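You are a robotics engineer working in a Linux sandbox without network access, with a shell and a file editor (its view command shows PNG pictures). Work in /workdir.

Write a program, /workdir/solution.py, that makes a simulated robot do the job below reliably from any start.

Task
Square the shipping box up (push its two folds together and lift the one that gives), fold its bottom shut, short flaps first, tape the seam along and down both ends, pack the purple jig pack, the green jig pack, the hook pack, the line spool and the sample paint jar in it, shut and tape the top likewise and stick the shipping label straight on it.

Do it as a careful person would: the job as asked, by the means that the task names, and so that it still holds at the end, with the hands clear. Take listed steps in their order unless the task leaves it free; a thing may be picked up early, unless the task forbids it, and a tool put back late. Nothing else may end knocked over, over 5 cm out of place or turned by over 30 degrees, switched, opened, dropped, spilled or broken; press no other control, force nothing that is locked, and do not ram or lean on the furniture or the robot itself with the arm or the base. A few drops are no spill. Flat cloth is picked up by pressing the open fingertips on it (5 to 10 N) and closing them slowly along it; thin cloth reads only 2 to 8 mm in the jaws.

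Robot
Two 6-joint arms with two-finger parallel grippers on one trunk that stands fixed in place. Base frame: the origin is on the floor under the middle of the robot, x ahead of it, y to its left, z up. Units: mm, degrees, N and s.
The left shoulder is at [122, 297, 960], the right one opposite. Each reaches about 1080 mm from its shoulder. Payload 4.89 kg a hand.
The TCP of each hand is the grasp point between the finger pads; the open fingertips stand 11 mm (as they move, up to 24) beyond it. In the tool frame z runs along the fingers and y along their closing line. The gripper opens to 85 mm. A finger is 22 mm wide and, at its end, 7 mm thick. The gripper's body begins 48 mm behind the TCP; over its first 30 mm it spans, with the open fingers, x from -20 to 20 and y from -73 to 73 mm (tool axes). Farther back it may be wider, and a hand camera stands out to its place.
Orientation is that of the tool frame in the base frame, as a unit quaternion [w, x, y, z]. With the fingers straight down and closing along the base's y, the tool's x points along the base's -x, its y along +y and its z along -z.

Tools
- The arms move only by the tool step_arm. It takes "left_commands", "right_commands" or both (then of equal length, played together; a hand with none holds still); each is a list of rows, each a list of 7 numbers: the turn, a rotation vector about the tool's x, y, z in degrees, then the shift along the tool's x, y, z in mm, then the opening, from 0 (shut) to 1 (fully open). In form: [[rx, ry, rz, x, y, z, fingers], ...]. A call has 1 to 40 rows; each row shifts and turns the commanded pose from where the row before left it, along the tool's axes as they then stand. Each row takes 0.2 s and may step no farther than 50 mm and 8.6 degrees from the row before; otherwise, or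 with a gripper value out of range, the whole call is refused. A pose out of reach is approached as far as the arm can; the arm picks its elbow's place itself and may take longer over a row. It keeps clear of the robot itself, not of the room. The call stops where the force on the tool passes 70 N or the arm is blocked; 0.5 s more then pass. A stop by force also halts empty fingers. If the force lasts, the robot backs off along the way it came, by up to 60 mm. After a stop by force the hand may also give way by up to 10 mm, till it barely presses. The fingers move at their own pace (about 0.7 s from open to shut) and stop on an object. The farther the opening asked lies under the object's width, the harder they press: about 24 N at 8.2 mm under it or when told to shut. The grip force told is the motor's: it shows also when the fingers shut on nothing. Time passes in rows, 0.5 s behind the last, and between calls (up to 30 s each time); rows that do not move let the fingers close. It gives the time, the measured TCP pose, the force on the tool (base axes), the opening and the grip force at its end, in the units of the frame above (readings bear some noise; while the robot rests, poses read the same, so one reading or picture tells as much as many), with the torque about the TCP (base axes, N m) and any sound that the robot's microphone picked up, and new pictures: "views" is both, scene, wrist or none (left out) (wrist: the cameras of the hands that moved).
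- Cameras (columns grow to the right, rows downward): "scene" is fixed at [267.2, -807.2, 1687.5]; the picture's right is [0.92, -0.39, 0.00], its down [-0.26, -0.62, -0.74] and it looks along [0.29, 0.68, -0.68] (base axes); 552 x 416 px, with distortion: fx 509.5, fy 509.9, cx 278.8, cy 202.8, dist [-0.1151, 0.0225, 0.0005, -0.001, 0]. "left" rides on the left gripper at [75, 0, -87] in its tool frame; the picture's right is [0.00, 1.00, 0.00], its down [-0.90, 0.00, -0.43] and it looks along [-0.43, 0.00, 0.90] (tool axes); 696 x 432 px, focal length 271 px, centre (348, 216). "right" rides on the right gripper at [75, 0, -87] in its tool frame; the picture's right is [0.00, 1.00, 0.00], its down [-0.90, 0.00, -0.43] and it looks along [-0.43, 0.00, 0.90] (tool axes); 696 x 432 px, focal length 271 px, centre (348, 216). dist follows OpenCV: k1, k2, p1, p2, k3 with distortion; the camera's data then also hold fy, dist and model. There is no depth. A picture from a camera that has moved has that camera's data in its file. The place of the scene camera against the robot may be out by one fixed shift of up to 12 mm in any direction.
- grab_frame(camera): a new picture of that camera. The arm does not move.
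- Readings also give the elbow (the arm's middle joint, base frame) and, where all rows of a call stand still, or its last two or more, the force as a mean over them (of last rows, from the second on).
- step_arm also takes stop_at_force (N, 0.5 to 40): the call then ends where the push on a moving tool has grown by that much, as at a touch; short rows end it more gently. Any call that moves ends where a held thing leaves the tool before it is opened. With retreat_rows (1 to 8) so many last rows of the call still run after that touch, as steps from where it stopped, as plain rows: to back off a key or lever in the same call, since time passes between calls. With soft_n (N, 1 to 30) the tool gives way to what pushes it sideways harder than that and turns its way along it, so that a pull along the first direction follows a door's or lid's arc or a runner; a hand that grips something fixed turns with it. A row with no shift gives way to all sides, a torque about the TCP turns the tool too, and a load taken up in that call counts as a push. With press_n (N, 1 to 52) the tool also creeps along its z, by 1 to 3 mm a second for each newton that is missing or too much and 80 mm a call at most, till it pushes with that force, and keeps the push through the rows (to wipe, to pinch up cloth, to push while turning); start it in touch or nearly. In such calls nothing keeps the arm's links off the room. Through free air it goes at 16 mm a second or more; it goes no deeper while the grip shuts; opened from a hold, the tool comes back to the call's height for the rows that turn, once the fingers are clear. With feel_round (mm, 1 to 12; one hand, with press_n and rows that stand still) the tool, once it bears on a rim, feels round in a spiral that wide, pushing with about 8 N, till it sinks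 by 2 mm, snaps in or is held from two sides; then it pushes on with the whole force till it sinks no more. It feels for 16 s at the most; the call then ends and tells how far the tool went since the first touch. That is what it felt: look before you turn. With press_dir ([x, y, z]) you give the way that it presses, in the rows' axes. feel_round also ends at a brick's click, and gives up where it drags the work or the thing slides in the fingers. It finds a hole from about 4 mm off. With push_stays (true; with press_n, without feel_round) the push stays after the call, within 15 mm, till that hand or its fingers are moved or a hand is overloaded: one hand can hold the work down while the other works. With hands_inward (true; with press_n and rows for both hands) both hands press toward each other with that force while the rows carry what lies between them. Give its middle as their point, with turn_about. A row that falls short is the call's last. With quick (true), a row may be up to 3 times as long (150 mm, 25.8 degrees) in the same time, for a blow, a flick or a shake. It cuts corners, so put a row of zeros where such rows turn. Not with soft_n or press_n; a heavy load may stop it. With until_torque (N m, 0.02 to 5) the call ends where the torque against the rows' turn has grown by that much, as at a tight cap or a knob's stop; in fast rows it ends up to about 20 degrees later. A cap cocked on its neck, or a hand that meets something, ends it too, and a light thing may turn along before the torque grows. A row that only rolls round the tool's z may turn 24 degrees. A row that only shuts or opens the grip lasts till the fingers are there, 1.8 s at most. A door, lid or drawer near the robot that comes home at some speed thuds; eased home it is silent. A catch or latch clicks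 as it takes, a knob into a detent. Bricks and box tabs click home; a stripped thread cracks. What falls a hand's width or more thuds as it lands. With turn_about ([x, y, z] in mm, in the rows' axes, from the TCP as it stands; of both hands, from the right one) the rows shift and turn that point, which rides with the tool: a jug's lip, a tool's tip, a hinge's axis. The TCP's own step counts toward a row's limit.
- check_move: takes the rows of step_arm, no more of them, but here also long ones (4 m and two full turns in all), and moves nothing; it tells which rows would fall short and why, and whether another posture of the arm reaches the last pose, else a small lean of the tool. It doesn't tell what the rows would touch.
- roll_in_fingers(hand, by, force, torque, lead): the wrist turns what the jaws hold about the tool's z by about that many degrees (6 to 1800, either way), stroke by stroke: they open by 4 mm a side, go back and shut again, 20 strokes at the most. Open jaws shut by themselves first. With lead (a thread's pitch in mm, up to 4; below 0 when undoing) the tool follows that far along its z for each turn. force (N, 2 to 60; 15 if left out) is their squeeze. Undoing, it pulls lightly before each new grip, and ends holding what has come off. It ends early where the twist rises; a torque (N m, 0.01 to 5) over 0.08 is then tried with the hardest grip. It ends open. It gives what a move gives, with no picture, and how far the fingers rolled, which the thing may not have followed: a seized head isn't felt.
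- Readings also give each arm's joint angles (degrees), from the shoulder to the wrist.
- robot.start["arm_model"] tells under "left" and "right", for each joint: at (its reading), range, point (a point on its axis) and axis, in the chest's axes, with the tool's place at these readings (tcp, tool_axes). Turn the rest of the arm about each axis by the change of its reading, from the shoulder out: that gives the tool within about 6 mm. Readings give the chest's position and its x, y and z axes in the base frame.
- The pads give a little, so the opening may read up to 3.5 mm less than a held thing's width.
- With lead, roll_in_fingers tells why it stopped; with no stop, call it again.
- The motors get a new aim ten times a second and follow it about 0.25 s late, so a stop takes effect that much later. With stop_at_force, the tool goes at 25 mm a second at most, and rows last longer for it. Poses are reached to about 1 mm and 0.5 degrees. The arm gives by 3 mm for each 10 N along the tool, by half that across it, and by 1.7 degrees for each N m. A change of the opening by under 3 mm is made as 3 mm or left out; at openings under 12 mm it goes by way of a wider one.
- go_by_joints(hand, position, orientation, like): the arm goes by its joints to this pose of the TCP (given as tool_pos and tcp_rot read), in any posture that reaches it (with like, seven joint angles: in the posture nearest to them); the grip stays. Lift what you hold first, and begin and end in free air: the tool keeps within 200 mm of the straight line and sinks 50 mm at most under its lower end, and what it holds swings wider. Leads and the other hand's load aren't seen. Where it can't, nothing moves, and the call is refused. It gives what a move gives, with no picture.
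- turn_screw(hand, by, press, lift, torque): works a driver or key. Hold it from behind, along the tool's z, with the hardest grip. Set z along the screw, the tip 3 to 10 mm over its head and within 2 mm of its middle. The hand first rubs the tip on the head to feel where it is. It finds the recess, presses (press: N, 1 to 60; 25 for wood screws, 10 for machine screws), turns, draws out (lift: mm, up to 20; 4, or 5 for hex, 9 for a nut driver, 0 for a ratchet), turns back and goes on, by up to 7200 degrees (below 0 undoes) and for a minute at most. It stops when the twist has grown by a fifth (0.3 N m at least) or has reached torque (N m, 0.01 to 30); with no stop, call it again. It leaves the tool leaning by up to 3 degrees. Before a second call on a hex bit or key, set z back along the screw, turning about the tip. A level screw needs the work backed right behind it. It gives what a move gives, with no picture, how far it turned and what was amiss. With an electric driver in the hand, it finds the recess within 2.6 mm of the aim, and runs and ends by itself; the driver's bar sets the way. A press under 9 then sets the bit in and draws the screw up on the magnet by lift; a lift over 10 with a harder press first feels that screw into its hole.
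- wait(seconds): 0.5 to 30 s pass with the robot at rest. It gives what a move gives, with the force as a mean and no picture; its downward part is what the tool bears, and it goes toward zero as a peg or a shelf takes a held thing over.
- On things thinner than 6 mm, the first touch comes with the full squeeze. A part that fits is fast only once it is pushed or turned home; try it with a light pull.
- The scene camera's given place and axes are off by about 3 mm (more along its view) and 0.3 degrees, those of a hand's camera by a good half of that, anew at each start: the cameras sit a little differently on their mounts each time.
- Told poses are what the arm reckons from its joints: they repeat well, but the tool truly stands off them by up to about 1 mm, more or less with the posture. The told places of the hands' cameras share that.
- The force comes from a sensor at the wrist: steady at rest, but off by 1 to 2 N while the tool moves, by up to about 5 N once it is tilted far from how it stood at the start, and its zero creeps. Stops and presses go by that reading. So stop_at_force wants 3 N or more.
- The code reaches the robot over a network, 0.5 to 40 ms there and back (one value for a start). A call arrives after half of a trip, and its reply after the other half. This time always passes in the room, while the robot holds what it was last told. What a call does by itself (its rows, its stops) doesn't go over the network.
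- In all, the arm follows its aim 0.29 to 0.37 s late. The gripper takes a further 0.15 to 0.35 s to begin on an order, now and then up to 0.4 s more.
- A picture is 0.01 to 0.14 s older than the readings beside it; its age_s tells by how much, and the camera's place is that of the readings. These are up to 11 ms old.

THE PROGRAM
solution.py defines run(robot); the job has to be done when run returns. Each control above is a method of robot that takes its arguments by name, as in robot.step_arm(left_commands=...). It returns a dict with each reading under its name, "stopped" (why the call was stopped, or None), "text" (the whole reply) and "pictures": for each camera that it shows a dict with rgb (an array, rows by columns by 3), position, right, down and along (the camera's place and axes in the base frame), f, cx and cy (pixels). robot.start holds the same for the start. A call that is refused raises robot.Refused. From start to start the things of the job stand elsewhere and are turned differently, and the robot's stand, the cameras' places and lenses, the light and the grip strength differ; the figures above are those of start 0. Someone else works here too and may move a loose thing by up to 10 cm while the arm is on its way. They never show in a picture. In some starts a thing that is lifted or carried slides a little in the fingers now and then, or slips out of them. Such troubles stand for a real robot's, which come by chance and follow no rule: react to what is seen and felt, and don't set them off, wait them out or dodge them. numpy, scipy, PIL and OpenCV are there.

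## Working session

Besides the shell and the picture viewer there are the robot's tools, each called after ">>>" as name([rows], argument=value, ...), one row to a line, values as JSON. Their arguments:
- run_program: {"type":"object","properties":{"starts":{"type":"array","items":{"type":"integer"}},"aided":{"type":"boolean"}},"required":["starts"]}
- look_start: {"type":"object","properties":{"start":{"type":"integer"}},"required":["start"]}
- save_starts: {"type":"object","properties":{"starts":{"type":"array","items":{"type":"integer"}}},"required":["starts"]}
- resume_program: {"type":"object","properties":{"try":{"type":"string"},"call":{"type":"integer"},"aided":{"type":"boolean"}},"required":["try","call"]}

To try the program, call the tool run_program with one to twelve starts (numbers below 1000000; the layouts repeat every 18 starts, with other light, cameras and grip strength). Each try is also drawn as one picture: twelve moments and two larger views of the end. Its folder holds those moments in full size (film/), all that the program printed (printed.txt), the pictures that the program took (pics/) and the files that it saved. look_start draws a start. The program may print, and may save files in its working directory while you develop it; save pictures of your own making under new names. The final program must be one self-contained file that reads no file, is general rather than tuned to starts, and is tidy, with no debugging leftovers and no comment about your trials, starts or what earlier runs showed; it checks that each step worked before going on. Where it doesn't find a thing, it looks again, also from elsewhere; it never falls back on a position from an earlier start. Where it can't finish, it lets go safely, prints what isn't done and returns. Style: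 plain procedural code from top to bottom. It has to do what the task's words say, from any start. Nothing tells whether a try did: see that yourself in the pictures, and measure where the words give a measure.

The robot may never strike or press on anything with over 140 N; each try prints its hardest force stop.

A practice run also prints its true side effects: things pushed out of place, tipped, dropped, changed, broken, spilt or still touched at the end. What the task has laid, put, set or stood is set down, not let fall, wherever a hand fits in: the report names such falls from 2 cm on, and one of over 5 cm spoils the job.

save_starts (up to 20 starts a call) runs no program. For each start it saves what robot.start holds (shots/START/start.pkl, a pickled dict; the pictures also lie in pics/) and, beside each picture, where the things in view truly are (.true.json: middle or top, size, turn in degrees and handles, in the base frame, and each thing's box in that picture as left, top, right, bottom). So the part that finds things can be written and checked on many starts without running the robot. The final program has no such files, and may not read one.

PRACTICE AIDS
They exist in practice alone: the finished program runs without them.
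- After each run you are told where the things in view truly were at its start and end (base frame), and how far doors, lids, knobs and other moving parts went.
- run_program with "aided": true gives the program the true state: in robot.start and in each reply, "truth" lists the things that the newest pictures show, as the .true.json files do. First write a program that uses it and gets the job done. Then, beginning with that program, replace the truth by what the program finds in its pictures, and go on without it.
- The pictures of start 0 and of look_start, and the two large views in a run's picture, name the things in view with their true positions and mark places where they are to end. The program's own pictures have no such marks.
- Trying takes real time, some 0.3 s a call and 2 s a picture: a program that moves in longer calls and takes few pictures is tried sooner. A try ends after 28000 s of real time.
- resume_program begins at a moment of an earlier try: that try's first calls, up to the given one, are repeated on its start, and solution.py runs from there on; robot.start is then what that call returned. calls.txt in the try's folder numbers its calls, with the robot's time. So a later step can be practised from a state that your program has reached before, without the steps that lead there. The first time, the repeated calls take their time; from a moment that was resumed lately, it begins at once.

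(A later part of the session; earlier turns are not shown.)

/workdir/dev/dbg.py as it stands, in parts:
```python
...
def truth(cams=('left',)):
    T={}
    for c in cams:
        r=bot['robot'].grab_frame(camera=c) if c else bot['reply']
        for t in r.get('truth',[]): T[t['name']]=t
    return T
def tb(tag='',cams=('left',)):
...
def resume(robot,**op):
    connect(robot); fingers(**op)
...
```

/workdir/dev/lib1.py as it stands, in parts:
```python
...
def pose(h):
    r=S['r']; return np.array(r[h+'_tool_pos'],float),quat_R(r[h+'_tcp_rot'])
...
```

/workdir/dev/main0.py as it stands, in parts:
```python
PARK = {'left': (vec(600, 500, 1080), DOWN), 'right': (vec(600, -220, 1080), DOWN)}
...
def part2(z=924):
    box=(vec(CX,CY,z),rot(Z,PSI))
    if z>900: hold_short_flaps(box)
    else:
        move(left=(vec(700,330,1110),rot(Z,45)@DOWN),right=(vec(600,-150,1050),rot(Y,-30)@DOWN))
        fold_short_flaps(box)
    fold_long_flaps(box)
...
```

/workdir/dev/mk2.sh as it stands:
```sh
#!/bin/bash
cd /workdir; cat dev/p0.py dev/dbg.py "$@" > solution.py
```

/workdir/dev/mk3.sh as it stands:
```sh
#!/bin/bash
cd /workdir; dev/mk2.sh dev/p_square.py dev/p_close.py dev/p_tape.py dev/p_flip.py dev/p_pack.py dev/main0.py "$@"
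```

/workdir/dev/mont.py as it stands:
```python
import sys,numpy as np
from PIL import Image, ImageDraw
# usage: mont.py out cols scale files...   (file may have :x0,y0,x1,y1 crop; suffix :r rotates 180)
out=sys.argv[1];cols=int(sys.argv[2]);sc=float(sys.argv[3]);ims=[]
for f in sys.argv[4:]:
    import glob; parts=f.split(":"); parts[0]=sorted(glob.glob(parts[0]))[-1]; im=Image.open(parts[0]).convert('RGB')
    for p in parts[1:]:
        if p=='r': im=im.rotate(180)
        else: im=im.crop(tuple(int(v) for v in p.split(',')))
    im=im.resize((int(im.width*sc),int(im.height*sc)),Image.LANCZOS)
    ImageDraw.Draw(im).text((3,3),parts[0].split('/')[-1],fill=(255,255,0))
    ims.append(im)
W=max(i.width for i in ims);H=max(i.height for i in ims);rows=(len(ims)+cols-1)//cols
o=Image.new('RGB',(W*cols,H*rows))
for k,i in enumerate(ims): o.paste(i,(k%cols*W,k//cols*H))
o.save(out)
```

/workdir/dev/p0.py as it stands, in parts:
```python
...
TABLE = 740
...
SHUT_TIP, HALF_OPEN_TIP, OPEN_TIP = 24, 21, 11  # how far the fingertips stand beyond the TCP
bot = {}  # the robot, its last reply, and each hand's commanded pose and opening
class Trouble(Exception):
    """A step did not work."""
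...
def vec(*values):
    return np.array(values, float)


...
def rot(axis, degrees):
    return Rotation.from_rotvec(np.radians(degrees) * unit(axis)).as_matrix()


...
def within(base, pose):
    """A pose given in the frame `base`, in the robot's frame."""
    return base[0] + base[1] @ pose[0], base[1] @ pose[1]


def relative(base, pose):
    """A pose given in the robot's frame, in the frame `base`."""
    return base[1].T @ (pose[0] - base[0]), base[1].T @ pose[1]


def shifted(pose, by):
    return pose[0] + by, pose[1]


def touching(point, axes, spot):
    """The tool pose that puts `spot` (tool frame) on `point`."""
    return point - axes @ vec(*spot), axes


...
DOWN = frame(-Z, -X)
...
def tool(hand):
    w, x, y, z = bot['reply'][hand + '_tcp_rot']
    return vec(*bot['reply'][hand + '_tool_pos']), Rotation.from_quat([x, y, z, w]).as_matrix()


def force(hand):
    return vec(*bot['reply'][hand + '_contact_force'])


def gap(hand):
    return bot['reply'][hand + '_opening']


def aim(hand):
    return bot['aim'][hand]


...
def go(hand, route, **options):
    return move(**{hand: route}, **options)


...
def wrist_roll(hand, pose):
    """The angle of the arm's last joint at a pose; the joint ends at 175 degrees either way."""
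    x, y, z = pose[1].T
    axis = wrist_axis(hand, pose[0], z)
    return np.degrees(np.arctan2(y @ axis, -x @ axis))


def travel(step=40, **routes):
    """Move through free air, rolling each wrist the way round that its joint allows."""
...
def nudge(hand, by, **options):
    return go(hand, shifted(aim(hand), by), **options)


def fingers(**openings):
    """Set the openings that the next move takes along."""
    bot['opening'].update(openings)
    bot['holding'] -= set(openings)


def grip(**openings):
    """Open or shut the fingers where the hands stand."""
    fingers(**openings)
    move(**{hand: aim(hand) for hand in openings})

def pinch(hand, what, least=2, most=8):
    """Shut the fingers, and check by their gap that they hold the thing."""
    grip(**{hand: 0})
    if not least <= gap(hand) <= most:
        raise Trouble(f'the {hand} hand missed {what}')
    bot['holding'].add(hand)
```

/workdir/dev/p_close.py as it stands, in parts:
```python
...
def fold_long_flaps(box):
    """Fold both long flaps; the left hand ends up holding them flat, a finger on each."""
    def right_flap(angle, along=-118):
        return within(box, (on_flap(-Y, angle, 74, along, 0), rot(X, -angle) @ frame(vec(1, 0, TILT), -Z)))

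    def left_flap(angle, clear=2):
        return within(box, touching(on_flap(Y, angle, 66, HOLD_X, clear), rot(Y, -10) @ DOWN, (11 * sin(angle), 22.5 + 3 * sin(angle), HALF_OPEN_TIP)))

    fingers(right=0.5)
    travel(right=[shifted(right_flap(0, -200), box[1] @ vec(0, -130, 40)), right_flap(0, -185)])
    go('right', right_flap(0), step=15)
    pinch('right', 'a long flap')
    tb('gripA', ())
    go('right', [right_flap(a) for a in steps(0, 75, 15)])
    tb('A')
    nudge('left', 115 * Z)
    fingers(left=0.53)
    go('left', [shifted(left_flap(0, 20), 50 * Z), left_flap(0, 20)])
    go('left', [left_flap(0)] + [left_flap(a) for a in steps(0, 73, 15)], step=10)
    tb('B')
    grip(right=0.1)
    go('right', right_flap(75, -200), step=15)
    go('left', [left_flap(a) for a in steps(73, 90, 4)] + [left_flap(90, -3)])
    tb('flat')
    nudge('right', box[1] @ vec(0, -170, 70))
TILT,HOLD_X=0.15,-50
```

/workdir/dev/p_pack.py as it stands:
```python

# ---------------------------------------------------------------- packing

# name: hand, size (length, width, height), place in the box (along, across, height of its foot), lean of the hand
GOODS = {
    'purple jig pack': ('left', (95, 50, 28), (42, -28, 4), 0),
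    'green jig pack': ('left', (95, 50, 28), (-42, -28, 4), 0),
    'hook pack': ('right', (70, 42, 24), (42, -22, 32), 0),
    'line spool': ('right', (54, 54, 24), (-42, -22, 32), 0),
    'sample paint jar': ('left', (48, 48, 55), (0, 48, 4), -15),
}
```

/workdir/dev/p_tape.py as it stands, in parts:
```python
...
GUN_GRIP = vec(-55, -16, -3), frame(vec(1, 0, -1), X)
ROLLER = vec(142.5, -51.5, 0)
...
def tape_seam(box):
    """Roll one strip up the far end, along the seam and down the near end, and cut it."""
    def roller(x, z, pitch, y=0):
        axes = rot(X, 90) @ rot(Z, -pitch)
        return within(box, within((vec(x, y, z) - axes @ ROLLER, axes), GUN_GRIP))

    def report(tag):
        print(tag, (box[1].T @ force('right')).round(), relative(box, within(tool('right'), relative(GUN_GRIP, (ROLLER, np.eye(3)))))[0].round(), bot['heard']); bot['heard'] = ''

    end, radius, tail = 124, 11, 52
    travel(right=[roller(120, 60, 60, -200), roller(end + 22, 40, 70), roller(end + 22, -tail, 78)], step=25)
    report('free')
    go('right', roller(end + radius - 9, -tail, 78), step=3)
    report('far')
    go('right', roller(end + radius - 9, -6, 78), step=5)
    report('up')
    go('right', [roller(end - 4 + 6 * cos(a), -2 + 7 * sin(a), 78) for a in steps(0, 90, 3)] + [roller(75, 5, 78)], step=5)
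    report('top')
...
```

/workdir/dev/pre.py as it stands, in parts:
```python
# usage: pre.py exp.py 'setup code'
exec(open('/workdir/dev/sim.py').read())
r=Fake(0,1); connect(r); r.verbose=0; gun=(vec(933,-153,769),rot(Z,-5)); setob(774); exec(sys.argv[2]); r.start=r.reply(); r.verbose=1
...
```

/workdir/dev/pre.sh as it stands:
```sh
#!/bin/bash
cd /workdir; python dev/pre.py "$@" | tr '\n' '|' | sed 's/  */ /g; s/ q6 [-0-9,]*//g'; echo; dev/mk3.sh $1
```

```bash
cd /workdir
ls runs/041_start0/pics | grep png | tr '\n' ' '; tail -3 runs/041_start0/calls.txt; python dev/mont.py /tmp/m.png 2 0.95 $(ls runs/041_start0/pics/*.png | sed -n '5,7p;12p')
```

```text
098_left.png 104_left.png 111_left.png 120_left.png 123_left.png 131_right.png 134_left.png 141_left.png 144_left.png 151_left.png 152_left.png 154_left.png 155_right.png 120 276.6 s step_arm
121 276.6 s grab_frame
122 276.7 s grab_frame
```

View /tmp/m.png

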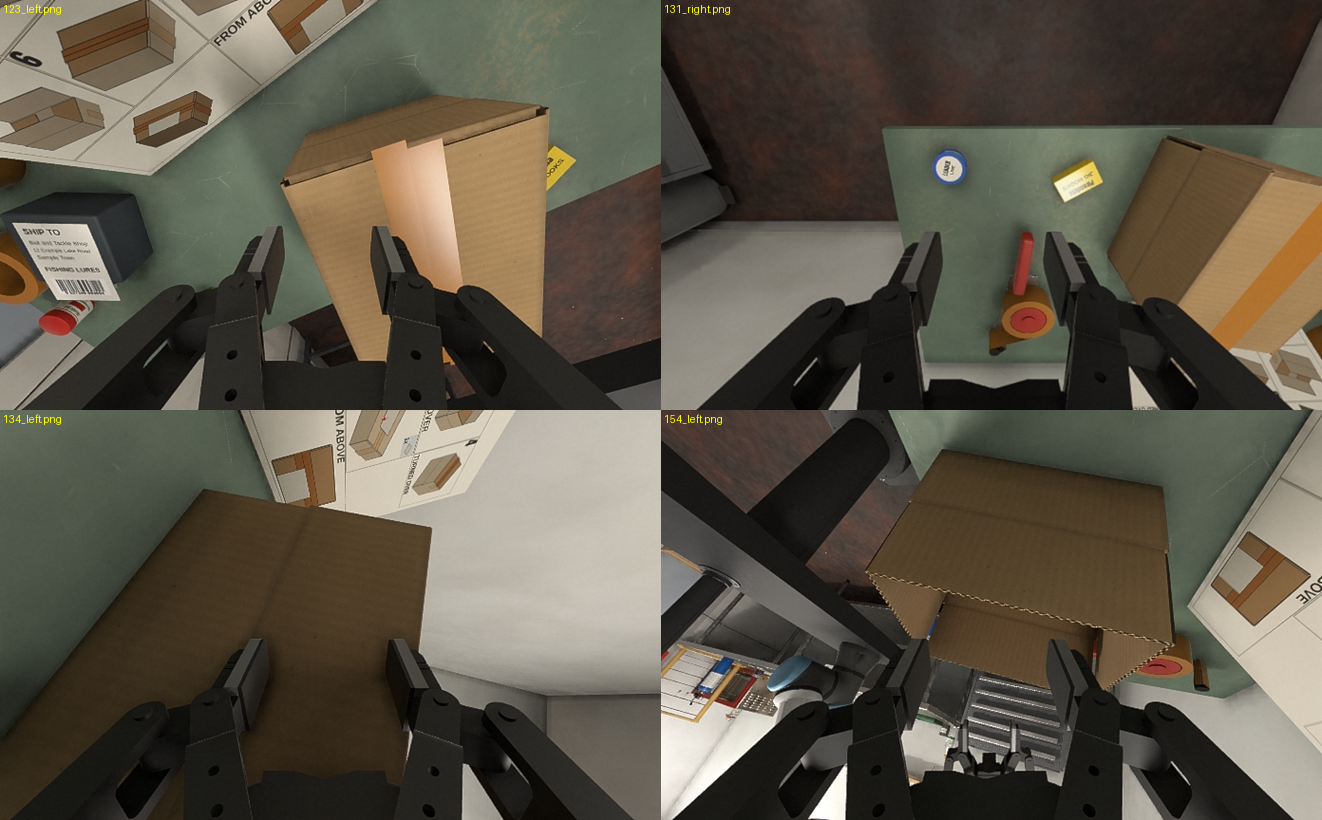

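```bash
cd /workdir; cat > dev/e31.py <<'E'
def run(robot):
    resume(robot,left=0.53,right=0); bot['holding'].add('right')
    box=(vec(746.5,119.5,924),rot(Z,-12))
    def roller(x, z, pitch, y=0):
        axes = rot(X, 90) @ rot(Z, -pitch)
        return within(box, within((vec(x, y, z) - axes @ ROLLER, axes), GUN_GRIP))
    def rep():
        s=f"{(box[1].T @ force('right'))[0]-f0:.1f}/{gap('right'):.0f}"+'R'*bot['heard'].count('rip'); bot['heard']=''; return s
    travel(right=[roller(120, 60, 60, -200), roller(146, 40, 70), roller(146, -66, 78)], step=25)
    f0=(box[1].T @ force('right'))[0]
    for d in (6,8,10,13,16):
        o=[]
        go('right',roller(135-d,-66,78),step=4); o.append(rep())
        for z in(-54,-42,-30,-18,-8): go('right',roller(135-d,z,78),step=6); o.append(rep())
        print(d,o)
        go('right',[roller(146,-8,78),roller(146,-66,78)],step=15)
    tb('end',('right',)); print([t['centre'] for n,t in truth(('right','left')).items() if 'gun' in n],within(tool('right'),relative(GUN_GRIP,(0*X,np.eye(3))))[0])
E
dev/mk3.sh dev/e31.py
```

```text
(no output)
```

>>> resume_program(try="038_start0", call=68, aided=true)

```text
start 0: the program ran to its end; ended at 211 s after 39 calls; force stops 0; side effects: wo carton back bottom is still touched; wo carton front bottom is still touched; wo gun is still touched; picture: runs/042_start0/film.png
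truly, at the start (base frame, mm): shipping box middle [774.0, 290.0, 742.0], turned -90.0 degrees; jig pack middle [697.0, 589.0, 754.0], turned 168.0 degrees; shipping box inside top [734.0, 290.0, 833.0], turned -90.0 degrees; jig pack middle [698.0, 499.0, 754.0], turned -4.0 degrees; hook pack middle [681.0, -78.0, 752.0], turned -58.0 degrees; line spool middle [656.0, -291.0, 752.0], turned 163.0 degrees; sample paint jar middle [837.0, 708.0, 767.0], turned 7.0 degrees; shipping label middle [909.0, 542.0, 815.0], turned -121.0 degrees; shipping box left bottom flap middle [687.0, 320.0, 749.0], turned to 0.0 degrees (shut 90.0, open 0.0); shipping box front bottom flap middle [683.0, 290.0, 742.0], turned to 0.0 degrees (shut 90.0, open 0.0); shipping box back bottom flap middle [683.0, 110.0, 752.0], turned to 0.0 degrees (shut 90.0, open 0.0); shipping box right bottom flap middle [687.0, 80.0, 745.0], turned to -0.0 degrees (shut 90.0, open 0.0); shipping box left wall middle [774.0, 320.0, 749.0], turned to 2.0 degrees (shut 90.0, open 0.0); label feeder middle [924.0, 533.0, 777.0], turned -121.0 degrees; shipping box right wall middle [774.0, 80.0, 745.0], turned to 2.0 degrees (shut 90.0, open 0.0); shipping box back wall middle [774.0, 110.0, 752.0], turned to 178.0 degrees (shut 90.0, open 0.0)
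truly, at the end (base frame, mm): shipping box middle [720.0, 30.0, 876.0], turned -12.0 degrees; jig pack middle [697.0, 589.0, 754.0], turned 168.0 degrees; shipping box inside top [739.0, 120.0, 916.0], turned -12.0 degrees; jig pack middle [698.0, 499.0, 754.0], turned -4.0 degrees; hook pack middle [681.0, -78.0, 752.0], turned -58.0 degrees; line spool middle [656.0, -291.0, 752.0], turned 163.0 degrees; sample paint jar middle [837.0, 708.0, 767.0], turned 7.0 degrees; shipping label middle [909.0, 542.0, 815.0], turned -121.0 degrees; shipping box left bottom flap middle [667.0, 133.0, 918.0], turned to 89.9 degrees (shut 90.0, open 0.0); shipping box back bottom flap middle [753.0, 164.0, 922.0], turned to 90.2 degrees (shut 90.0, open 0.0); shipping box front bottom flap middle [730.0, 74.0, 922.0], turned to 90.0 degrees (shut 90.0, open 0.0); red tape gun middle [910.0, 85.0, 1008.0], turned -14.0 degrees; shipping box left wall middle [622.0, 144.0, 876.0], turned to 88.3 degrees (shut 90.0, open 0.0); shipping box back wall middle [763.0, 208.0, 876.0], turned to 91.7 degrees (shut 90.0, open 0.0); shipping box right bottom flap middle [816.0, 105.0, 918.0], turned to 89.9 degrees (shut 90.0, open 0.0); shipping box left top flap middle [622.0, 144.0, 789.0], turned to -0.0 degrees (shut 90.0, open 0.0)
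truly, parts that move: shipping box left bottom flap turns from 90 (shut) to 0 (open) degrees: 0 at the start, 0 to 90 on the way, 89.9 at the end; shipping box front bottom flap turns from 90 (shut) to 0 (open) degrees: 0 at the start, 0 to 90 on the way, 90 at the end; shipping box back bottom flap turns from 90 (shut) to 0 (open) degrees: 0 at the start, 0 to 90.3 on the way, 90.2 at the end; shipping box right bottom flap turns from 90 (shut) to 0 (open) degrees: -0 at the start, -0 to 90 on the way, 89.9 at the end; shipping box left wall turns from 90 (shut) to 0 (open) degrees: 2 at the start, 2 to 88.3 on the way, 88.3 at the end; shipping box right wall turns from 90 (shut) to 0 (open) degrees: 2 at the start, 2 to 88.3 on the way, 88.3 at the end; shipping box back wall turns from 90 (shut) to 0 (open) degrees: 178 at the start, 91.7 to 178 on the way, 91.7 at the end; shipping box left top flap turns from 90 (shut) to 0 (open) degrees: 0 at the start, 0 to 0 on the way, -0 at the end
6 ['4.1/24', '2.9/24', '2.7/24', '2.6/24', '2.8/24', '2.6/24']
8 ['5.0/24', '3.5/24', '2.7/24', '3.4/24R', '3.2/24', '3.5/24']
10 ['6.3/24', '3.8/24', '3.9/24R', '4.7/24', '4.1/24', '4.1/24R']
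13 ['8.9/24', '5.7/24', '4.7/24R', '4.4/24', '4.4/24R', '4.8/24']
16 ['8.7/24', '5.4/24', '4.3/24R', '4.6/24', '4.5/24R', '4.4/24']
end t=211.3 lF[-3, 1, 7]o47 rF[0, -1, -4]o24 fw[720, 30, 876]t90 bB:90 th:88 fB:90 in[739, 120, 916]y-12 lB:90 rB:90  snap
[[910.0, 85.0, 1008.0]] [ 908.   86. 1007.]
```

```bash
cd /workdir
python - <<'E'
s=open('dev/p0.py').read()
s=s.replace("def fingers(",'''def press(hand, way, newtons, free, stiffness):
    """Push along `way` till the force has grown from `free` by `newtons`. Gives how far the hand was moved."""
    total = 0
    for _ in range(7):
        missing = newtons + (force(hand) - free) @ way
        if abs(missing) < 0.15 * newtons:
            return total
        shift = np.clip(missing / stiffness, -6, 6)
        nudge(hand, shift * way, step=4)
        total += shift
    raise Trouble(f'the {hand} hand found nothing to press on')


def fingers(''')
open('dev/p0.py','w').write(s)

s=open('dev/p_close.py').read()
s=s.replace("    nudge('left', 115 * Z)\n","    nudge('left', 115 * Z)\n    free = force('left')\n")
s=s.replace("    tb('flat')\n","    press('left', -Z, 20, free, 2.7)\n    tb('flat')\n")
open('dev/p_close.py','w').write(s)

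s=open('dev/p_tape.py').read()
i=s.index("    end, radius, tail")
s=s[:i]+'''    end, tail = 124, 62
    along = box[1][:, 0]
    travel(right=[roller(120, 60, 60, -200), roller(end + 24, 40, 70), roller(end + 24, -tail, 78)], step=25)
    free = force('right')
    go('right', roller(end + 5, -tail, 78), step=5)
    far = end + 5 - press('right', -along, 8, free, 0.7)
    report('far')
    go('right', roller(far, -12, 78), step=5)
    report('up')
    go('right', [roller(far + 5, 0, 78), roller(far + 3, 12, 78), roller(end - 5, 6, 78)], step=5)
    top = 6 - press('right', -Z, 8, free, 2.0)
    go('right', roller(70, top, 78), step=6)
    report('top')
    nudge('left', 45 * Z)
    brace = within(box, touching(vec(-20, 84, 0), rot(X, -30) @ rot(Z, -90) @ DOWN, (11, 0, HALF_OPEN_TIP)))
    go('left', [shifted(aim('left'), box[1] @ vec(0, 110, 0)), shifted(brace, 35 * Z), shifted(brace, 8 * Z)])
    free_left = force('left')
    go('left', shifted(brace, -5 * Z), step=4)
    press('left', -Z, 20, free_left, 2.4)
    tb('brace', ())
    go('right', roller(0, top - 1, 62), step=8)
    report('mid')
    go('right', roller(3 - end, top - 3, 48), step=8)
    report('end')
    go('right', [roller(-end - 9, 2, 42), roller(-end - 18, -9, 32), roller(-end - 6, -12, 30)], step=4)
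    near = -end - 6 + press('right', along, 7, free, 1.0)
    report('round')
    go('right', roller(near, 4 - tail, 30), step=5)
    report('down')
    go('right', [roller(near - 2, 4 - tail, 45), roller(near - 8, 4 - tail, 58)], turn=3)
    report('cut')
    go('right', roller(-end - 45, 4 - tail, 55), step=10)
    go('right', [roller(-end - 45, 40, 50), roller(-60, 80, 45, -220)], step=25)
    report('away')
    nudge('left', 60 * Z)
    tb('taped')
'''
open('dev/p_tape.py','w').write(s)
open('dev/sim.py','a').write("def press(hand,way,n,free,k): nudge(hand,way*2); return 2\n")
E
cat > dev/p_pack.py <<'E'

# ---------------------------------------------------------------- packing

# name: hand, size (length, width, height), place in the box (along, across, height of its foot)
GOODS = {
    'purple jig pack': ('left', (95, 50, 28), (37, -26, 8)),
    'green jig pack': ('left', (95, 50, 28), (-37, -26, 8)),
    'hook pack': ('right', (70, 42, 24), (37, -22, 36)),
    'line spool': ('right', (54, 54, 24), (-37, -22, 36)),
    'sample paint jar': ('left', (48, 48, 55), (0, 52, 4)),
}
CARRY = 1000  # a height at which a held thing clears the open flaps


def pack(name, thing, box):
    hand, (_, width, height), place = GOODS[name]
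    tall = height > 40
    held = (43 * Z, DOWN @ rot(Y, -22)) if tall else (24 * Z, DOWN)
    grips = [within((thing[0], thing[1] @ rot(Z, half)), held) for half in (0, 180)]
    take = min(grips, key=lambda pose: abs(wrist_roll(hand, pose)))
    fingers(**{hand: (width + 20) / 85})
    travel(**{hand: [at_height(aim(hand), CARRY), at_height(take, CARRY), shifted(take, 50 * Z)]})
    go(hand, take, step=15)
    pinch(hand, 'the ' + name, width - 5, width + 3)
    put = within(within((vec(*box[0][:2], TABLE), box[1]), (vec(*place), rot(Z, 90 if tall else -90))), held)
    travel(**{hand: [at_height(take, CARRY), at_height(put, CARRY)]}, step=30)
    go(hand, shifted(put, 8 * Z), step=20)
    touched = go(hand, shifted(put, -8 * Z), step=2, stop_at_force=4)
    print(name, touched, (tool(hand)[0] - put[0]).round(1), force(hand).round(), gap(hand))
    grip(**{hand: (width + 10) / 85})
    go(hand, at_height(put, CARRY), step=25)
E
python - <<'E'
s=open('/workdir/dev/p0.py').read()
s=s.replace("def touching(",'''def at_height(pose, z):
    return vec(*pose[0][:2], z), pose[1]


def touching(''')
open('/workdir/dev/p0.py','w').write(s)
E
cat > dev/e32.py <<'E'
def run(robot):
    resume(robot,left=0.7,right=0.7); gun=(vec(935,-154,769),rot(Z,-5))
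    global CX,CY,PSI
    CX,CY,PSI=747,119.5,-12
    box=(vec(CX,CY,835),rot(Z,PSI))
    travel(**PARK)
    P={'purple jig pack':(697,589,168),'green jig pack':(698,499,-4),'hook pack':(681,-78,-58),'line spool':(656,-291,0),'sample paint jar':(837,708,0)}
    for n,(x,y,a) in P.items():
        pack(n,(vec(x,y,740),rot(Z,a)),box)
        if n in('green jig pack','line spool'): h=GOODS[n][0]; travel(**{h:PARK[h]})
    T=tb('packed'); print([(n[:4],t['centre'],t['tilt']) for n,t in T.items() if 'box' not in n and 'label' not in n])
    part2(835)
E
dev/pre.sh dev/e32.py "part4(); setob(774,835); r.obst=standing((vec(CX,CY,835),rot(Z,PSI)))[1:]"
```

```text
 call 17 l tabl=-1| call 19 l obl=-5| call 20 l tabl=-1 obl=-5|purple jig pack False [ 0. 0. -8.] [0. 0. 0.] 0.0| call 21 l obl=-5| call 22 l obl=-5| call 25 l tabl=-1| call 27 l obl=-2| call 28 l tabl=-1 obl=-2|green jig pack False [ 0. 0. -8.] [0. 0. 0.] 0.0| call 29 l obl=-2| call 30 l obl=-2| call 34 r tabr=-1| call 35 r DR=-4| call 36 r DR=2 obr=-1| call 37 r obr=-1|hook pack False [-0. 0. -8.] [0. 0. 0.] 0.0| call 38 r obr=-1| call 39 r DR=-4 obr=-1| call 40 r DR=-4| call 42 r tabr=-1| call 44 r obr=2| call 45 r obr=2|line spool False [-0. -0. -8.] [0. 0. 0.] 0.0| call 46 r obr=2| call 47 r obr=2| call 53 l obl=5| call 54 l obl=5|sample paint jar False [ 0. 0. -8.] [0. 0. 0.] 0.0| call 55 l obl=5| call 56 l obl=5|[packed] 140s|Traceback (most recent call last):
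  File "/workdir/dev/pre.py", line 4, in <module>
    exec(open(sys.argv[1]).read()); run(r)
                                    ~~~^^^
  File "<string>", line 11, in run
AttributeError: 'NoneType' object has no attribute 'items'
```

```bash
cd /workdir && ls && ls dev
```

```text
dev
pics
runs
shots
solution.py
start0
summ.py
aik.py
dbg.py
e1.py
e10.py
e11.py
e12.py
e13.py
e14.py
e15.py
e16.py
e17.py
e18.py
e19.py
e2.py
e20.py
e21.py
e22.py
e23.py
e24.py
e25.py
e26.py
e27.py
e28.py
e29.py
e3.py
e30.py
e31.py
e32.py
e4.py
e5.py
e6.py
e7.py
e8.py
e9.py
fake.py
gun.py
kin.py
lib0.py
lib1.py
main0.py
mk.sh
mk2.sh
mk3.sh
mont.py
off.py
p0.py
p_close.py
p_flip.py
p_pack.py
p_square.py
p_tape.py
pre.py
pre.sh
sim.py
sq.py
tp.py
vz.py
```

```bash
cd /workdir && cat dev/p0.py
```

```text
"""Square up a flat shipping box, tape its bottom, pack it, tape its top and label it."""
import cv2
import numpy as np
from scipy import ndimage, optimize
from scipy.spatial.transform import Rotation

X, Y, Z = np.eye(3)
HANDS = ('left', 'right')
TABLE = 740
HALF_LENGTH, HALF_WIDTH = 122, 92  # from the box's middle to the middle of its walls
SHUT_TIP, HALF_OPEN_TIP, OPEN_TIP = 24, 21, 11  # how far the fingertips stand beyond the TCP
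bot = {}  # the robot, its last reply, and each hand's commanded pose and opening


class Trouble(Exception):
    """A step did not work."""


class Slipped(Trouble):
    """A held thing left the fingers."""


# ---------------------------------------------------------------- geometry
# A pose is a pair: position, and a matrix whose columns are the frame's axes.

def vec(*values):
    return np.array(values, float)


def unit(v):
    return v / np.linalg.norm(v)


def sin(degrees):
    return np.sin(np.radians(degrees))


def cos(degrees):
    return np.cos(np.radians(degrees))


def rot(axis, degrees):
    return Rotation.from_rotvec(np.radians(degrees) * unit(axis)).as_matrix()


def frame(z, x):
    z = unit(z)
    x = unit(x - z * (x @ z))
    return np.column_stack([x, np.cross(z, x), z])


def turn_between(a, b):
    return np.degrees(Rotation.from_matrix(a.T @ b).as_rotvec())


def blend(a, b, share):
    turn = Rotation.from_rotvec(share * np.radians(turn_between(a[1], b[1])))
    return a[0] + share * (b[0] - a[0]), a[1] @ turn.as_matrix()


def within(base, pose):
    """A pose given in the frame `base`, in the robot's frame."""
    return base[0] + base[1] @ pose[0], base[1] @ pose[1]


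def relative(base, pose):
    """A pose given in the robot's frame, in the frame `base`."""
    return base[1].T @ (pose[0] - base[0]), base[1].T @ pose[1]


def shifted(pose, by):
    return pose[0] + by, pose[1]


def at_height(pose, z):
    return vec(*pose[0][:2], z), pose[1]


def touching(point, axes, spot):
    """The tool pose that puts `spot` (tool frame) on `point`."""
    return point - axes @ vec(*spot), axes


def steps(first, last, count):
    return np.linspace(first, last, count + 1)[1:]


DOWN = frame(-Z, -X)


# ---------------------------------------------------------------- moving the arms

def tool(hand):
    w, x, y, z = bot['reply'][hand + '_tcp_rot']
    return vec(*bot['reply'][hand + '_tool_pos']), Rotation.from_quat([x, y, z, w]).as_matrix()


def force(hand):
    return vec(*bot['reply'][hand + '_contact_force'])


def gap(hand):
    return bot['reply'][hand + '_opening']


def aim(hand):
    return bot['aim'][hand]


def connect(robot):
    bot.update(robot=robot, reply=robot.start, heard='', holding=set())
    bot['aim'] = {hand: tool(hand) for hand in HANDS}
    bot['opening'] = {hand: min(1.0, gap(hand) / 85) for hand in HANDS}


def rows_along(start, poses, opening):
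    rows = []
    for pose in poses:
        rows.append([*turn_between(start[1], pose[1]).tolist(),
                     *(start[1].T @ (pose[0] - start[0])).tolist(), float(opening)])
        start = pose
    return rows


def subdivide(routes, step, turn):
    """Cut the hands' routes into rows, so that they reach their waypoints together."""
    legs = max(len(route) for route in routes.values())
    paths = {hand: [aim(hand)] for hand in routes}
    for leg in range(legs):
        ends = {hand: (paths[hand][-1], route[min(leg, len(route) - 1)]) for hand, route in routes.items()}
        count = max(max(np.linalg.norm(b[0] - a[0]) / step, np.linalg.norm(turn_between(a[1], b[1])) / turn)
                    for a, b in ends.values())
        for hand, (a, b) in ends.items():
            paths[hand] += [blend(a, b, share) for share in steps(0, 1, max(1, int(np.ceil(count))))]
    return {hand: path[1:] for hand, path in paths.items()}


def move(left=None, right=None, step=40, turn=7, **options):
    """Move one hand or both through a pose or a list of poses. True if a touch ended it."""
    routes = {hand: route if isinstance(route, list) else [route]
              for hand, route in zip(HANDS, (left, right)) if route is not None}
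    paths = subdivide(routes, step, turn)
    while paths:
        wanted = dict(bot['aim'])
        commands = {hand + '_commands': rows_along(aim(hand), path[:40], bot['opening'][hand])
                    for hand, path in paths.items()}
        reply = bot['reply'] = bot['robot'].step_arm(**commands, **options)
        bot['heard'] += ' '.join(line for line in reply['text'].split('\n') if line.startswith('heard'))
        DEBUG(reply)
        why = reply['stopped']
        if not why:
            for hand, path in paths.items():
                bot['aim'][hand] = path[:40][-1]
                miss = np.linalg.norm(tool(hand)[0] - aim(hand)[0])
                if miss > 5 + 0.7 * np.linalg.norm(force(hand)):
                    bot['aim'] = {hand: tool(hand) for hand in HANDS}
                    raise Trouble(f'the {hand} hand fell short by {miss:.0f} mm')
            paths = {hand: path[40:] for hand, path in paths.items() if path[40:]}
            continue
        bot['aim'] = {hand: tool(hand) for hand in HANDS}
        if 'left the tool' not in why:
            if 'stop_at_force' in options and 'limit' not in why:
                return True
            raise Trouble(why)
        if any(f'({hand} hand)' in why for hand in bot['holding']):
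            raise Slipped(why)
        # Fingers that only leaned on something have come off it: go on.
        row = int(why.split('row ')[1].split()[0])
        paths = subdivide({hand: paths[hand][row - 1:] if hand in paths else [wanted[hand]] for hand in HANDS}, step, turn)
    return False


def go(hand, route, **options):
    return move(**{hand: route}, **options)


def wrist_axis(hand, point, z):
    """The axis of the arm's last joint but one, for a tool at `point` that points along `z`."""
    side = 1 if hand == 'right' else -1
    dx, dy, _ = point - 242 * z - vec(60, -420 * side, 0)
    heading = np.degrees(np.arctan2(dy, dx) - np.arcsin(side * 134 / np.hypot(dx, dy)))
    return unit(np.cross(z, vec(-sin(heading), cos(heading), 0)))


def wrist_roll(hand, pose):
    """The angle of the arm's last joint at a pose; the joint ends at 175 degrees either way."""
    x, y, z = pose[1].T
    axis = wrist_axis(hand, pose[0], z)
    return np.degrees(np.arctan2(y @ axis, -x @ axis))


def travel(step=40, **routes):
    """Move through free air, rolling each wrist the way round that its joint allows."""
    dense = {}
    for hand, route in routes.items():
        route = [aim(hand)] + (route if isinstance(route, list) else [route])
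        dense[hand] = []
        for a, b in zip(route, route[1:]):
            rolls = wrist_roll(hand, a), wrist_roll(hand, b)
            count = max(np.linalg.norm(b[0] - a[0]) / step, abs(rolls[1] - rolls[0]) / 6,
                        np.linalg.norm(turn_between(a[1], b[1])) / 6)
            for share in steps(0, 1, max(1, int(np.ceil(count)))):
                point, z = a[0] + share * (b[0] - a[0]), unit((1 - share) * a[1][:, 2] + share * b[1][:, 2])
                axis, roll = wrist_axis(hand, point, z), rolls[0] + share * (rolls[1] - rolls[0])
                dense[hand].append((point, frame(z, -cos(roll) * axis - sin(roll) * np.cross(z, axis))))
    move(**dense, step=45, turn=8.5)


def nudge(hand, by, **options):
    return go(hand, shifted(aim(hand), by), **options)


def press(hand, way, newtons, free, stiffness):
    """Push along `way` till the force has grown from `free` by `newtons`. Gives how far the hand was moved."""
    total = 0
    for _ in range(7):
        missing = newtons + (force(hand) - free) @ way
        if abs(missing) < 0.15 * newtons:
            return total
        shift = np.clip(missing / stiffness, -6, 6)
        nudge(hand, shift * way, step=4)
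        total += shift
    raise Trouble(f'the {hand} hand found nothing to press on')


def fingers(**openings):
    """Set the openings that the next move takes along."""
    bot['opening'].update(openings)
    bot['holding'] -= set(openings)


def grip(**openings):
    """Open or shut the fingers where the hands stand."""
    fingers(**openings)
    move(**{hand: aim(hand) for hand in openings})

def pinch(hand, what, least=2, most=8):
    """Shut the fingers, and check by their gap that they hold the thing."""
    grip(**{hand: 0})
    if not least <= gap(hand) <= most:
        raise Trouble(f'the {hand} hand missed {what}')
    bot['holding'].add(hand)
```

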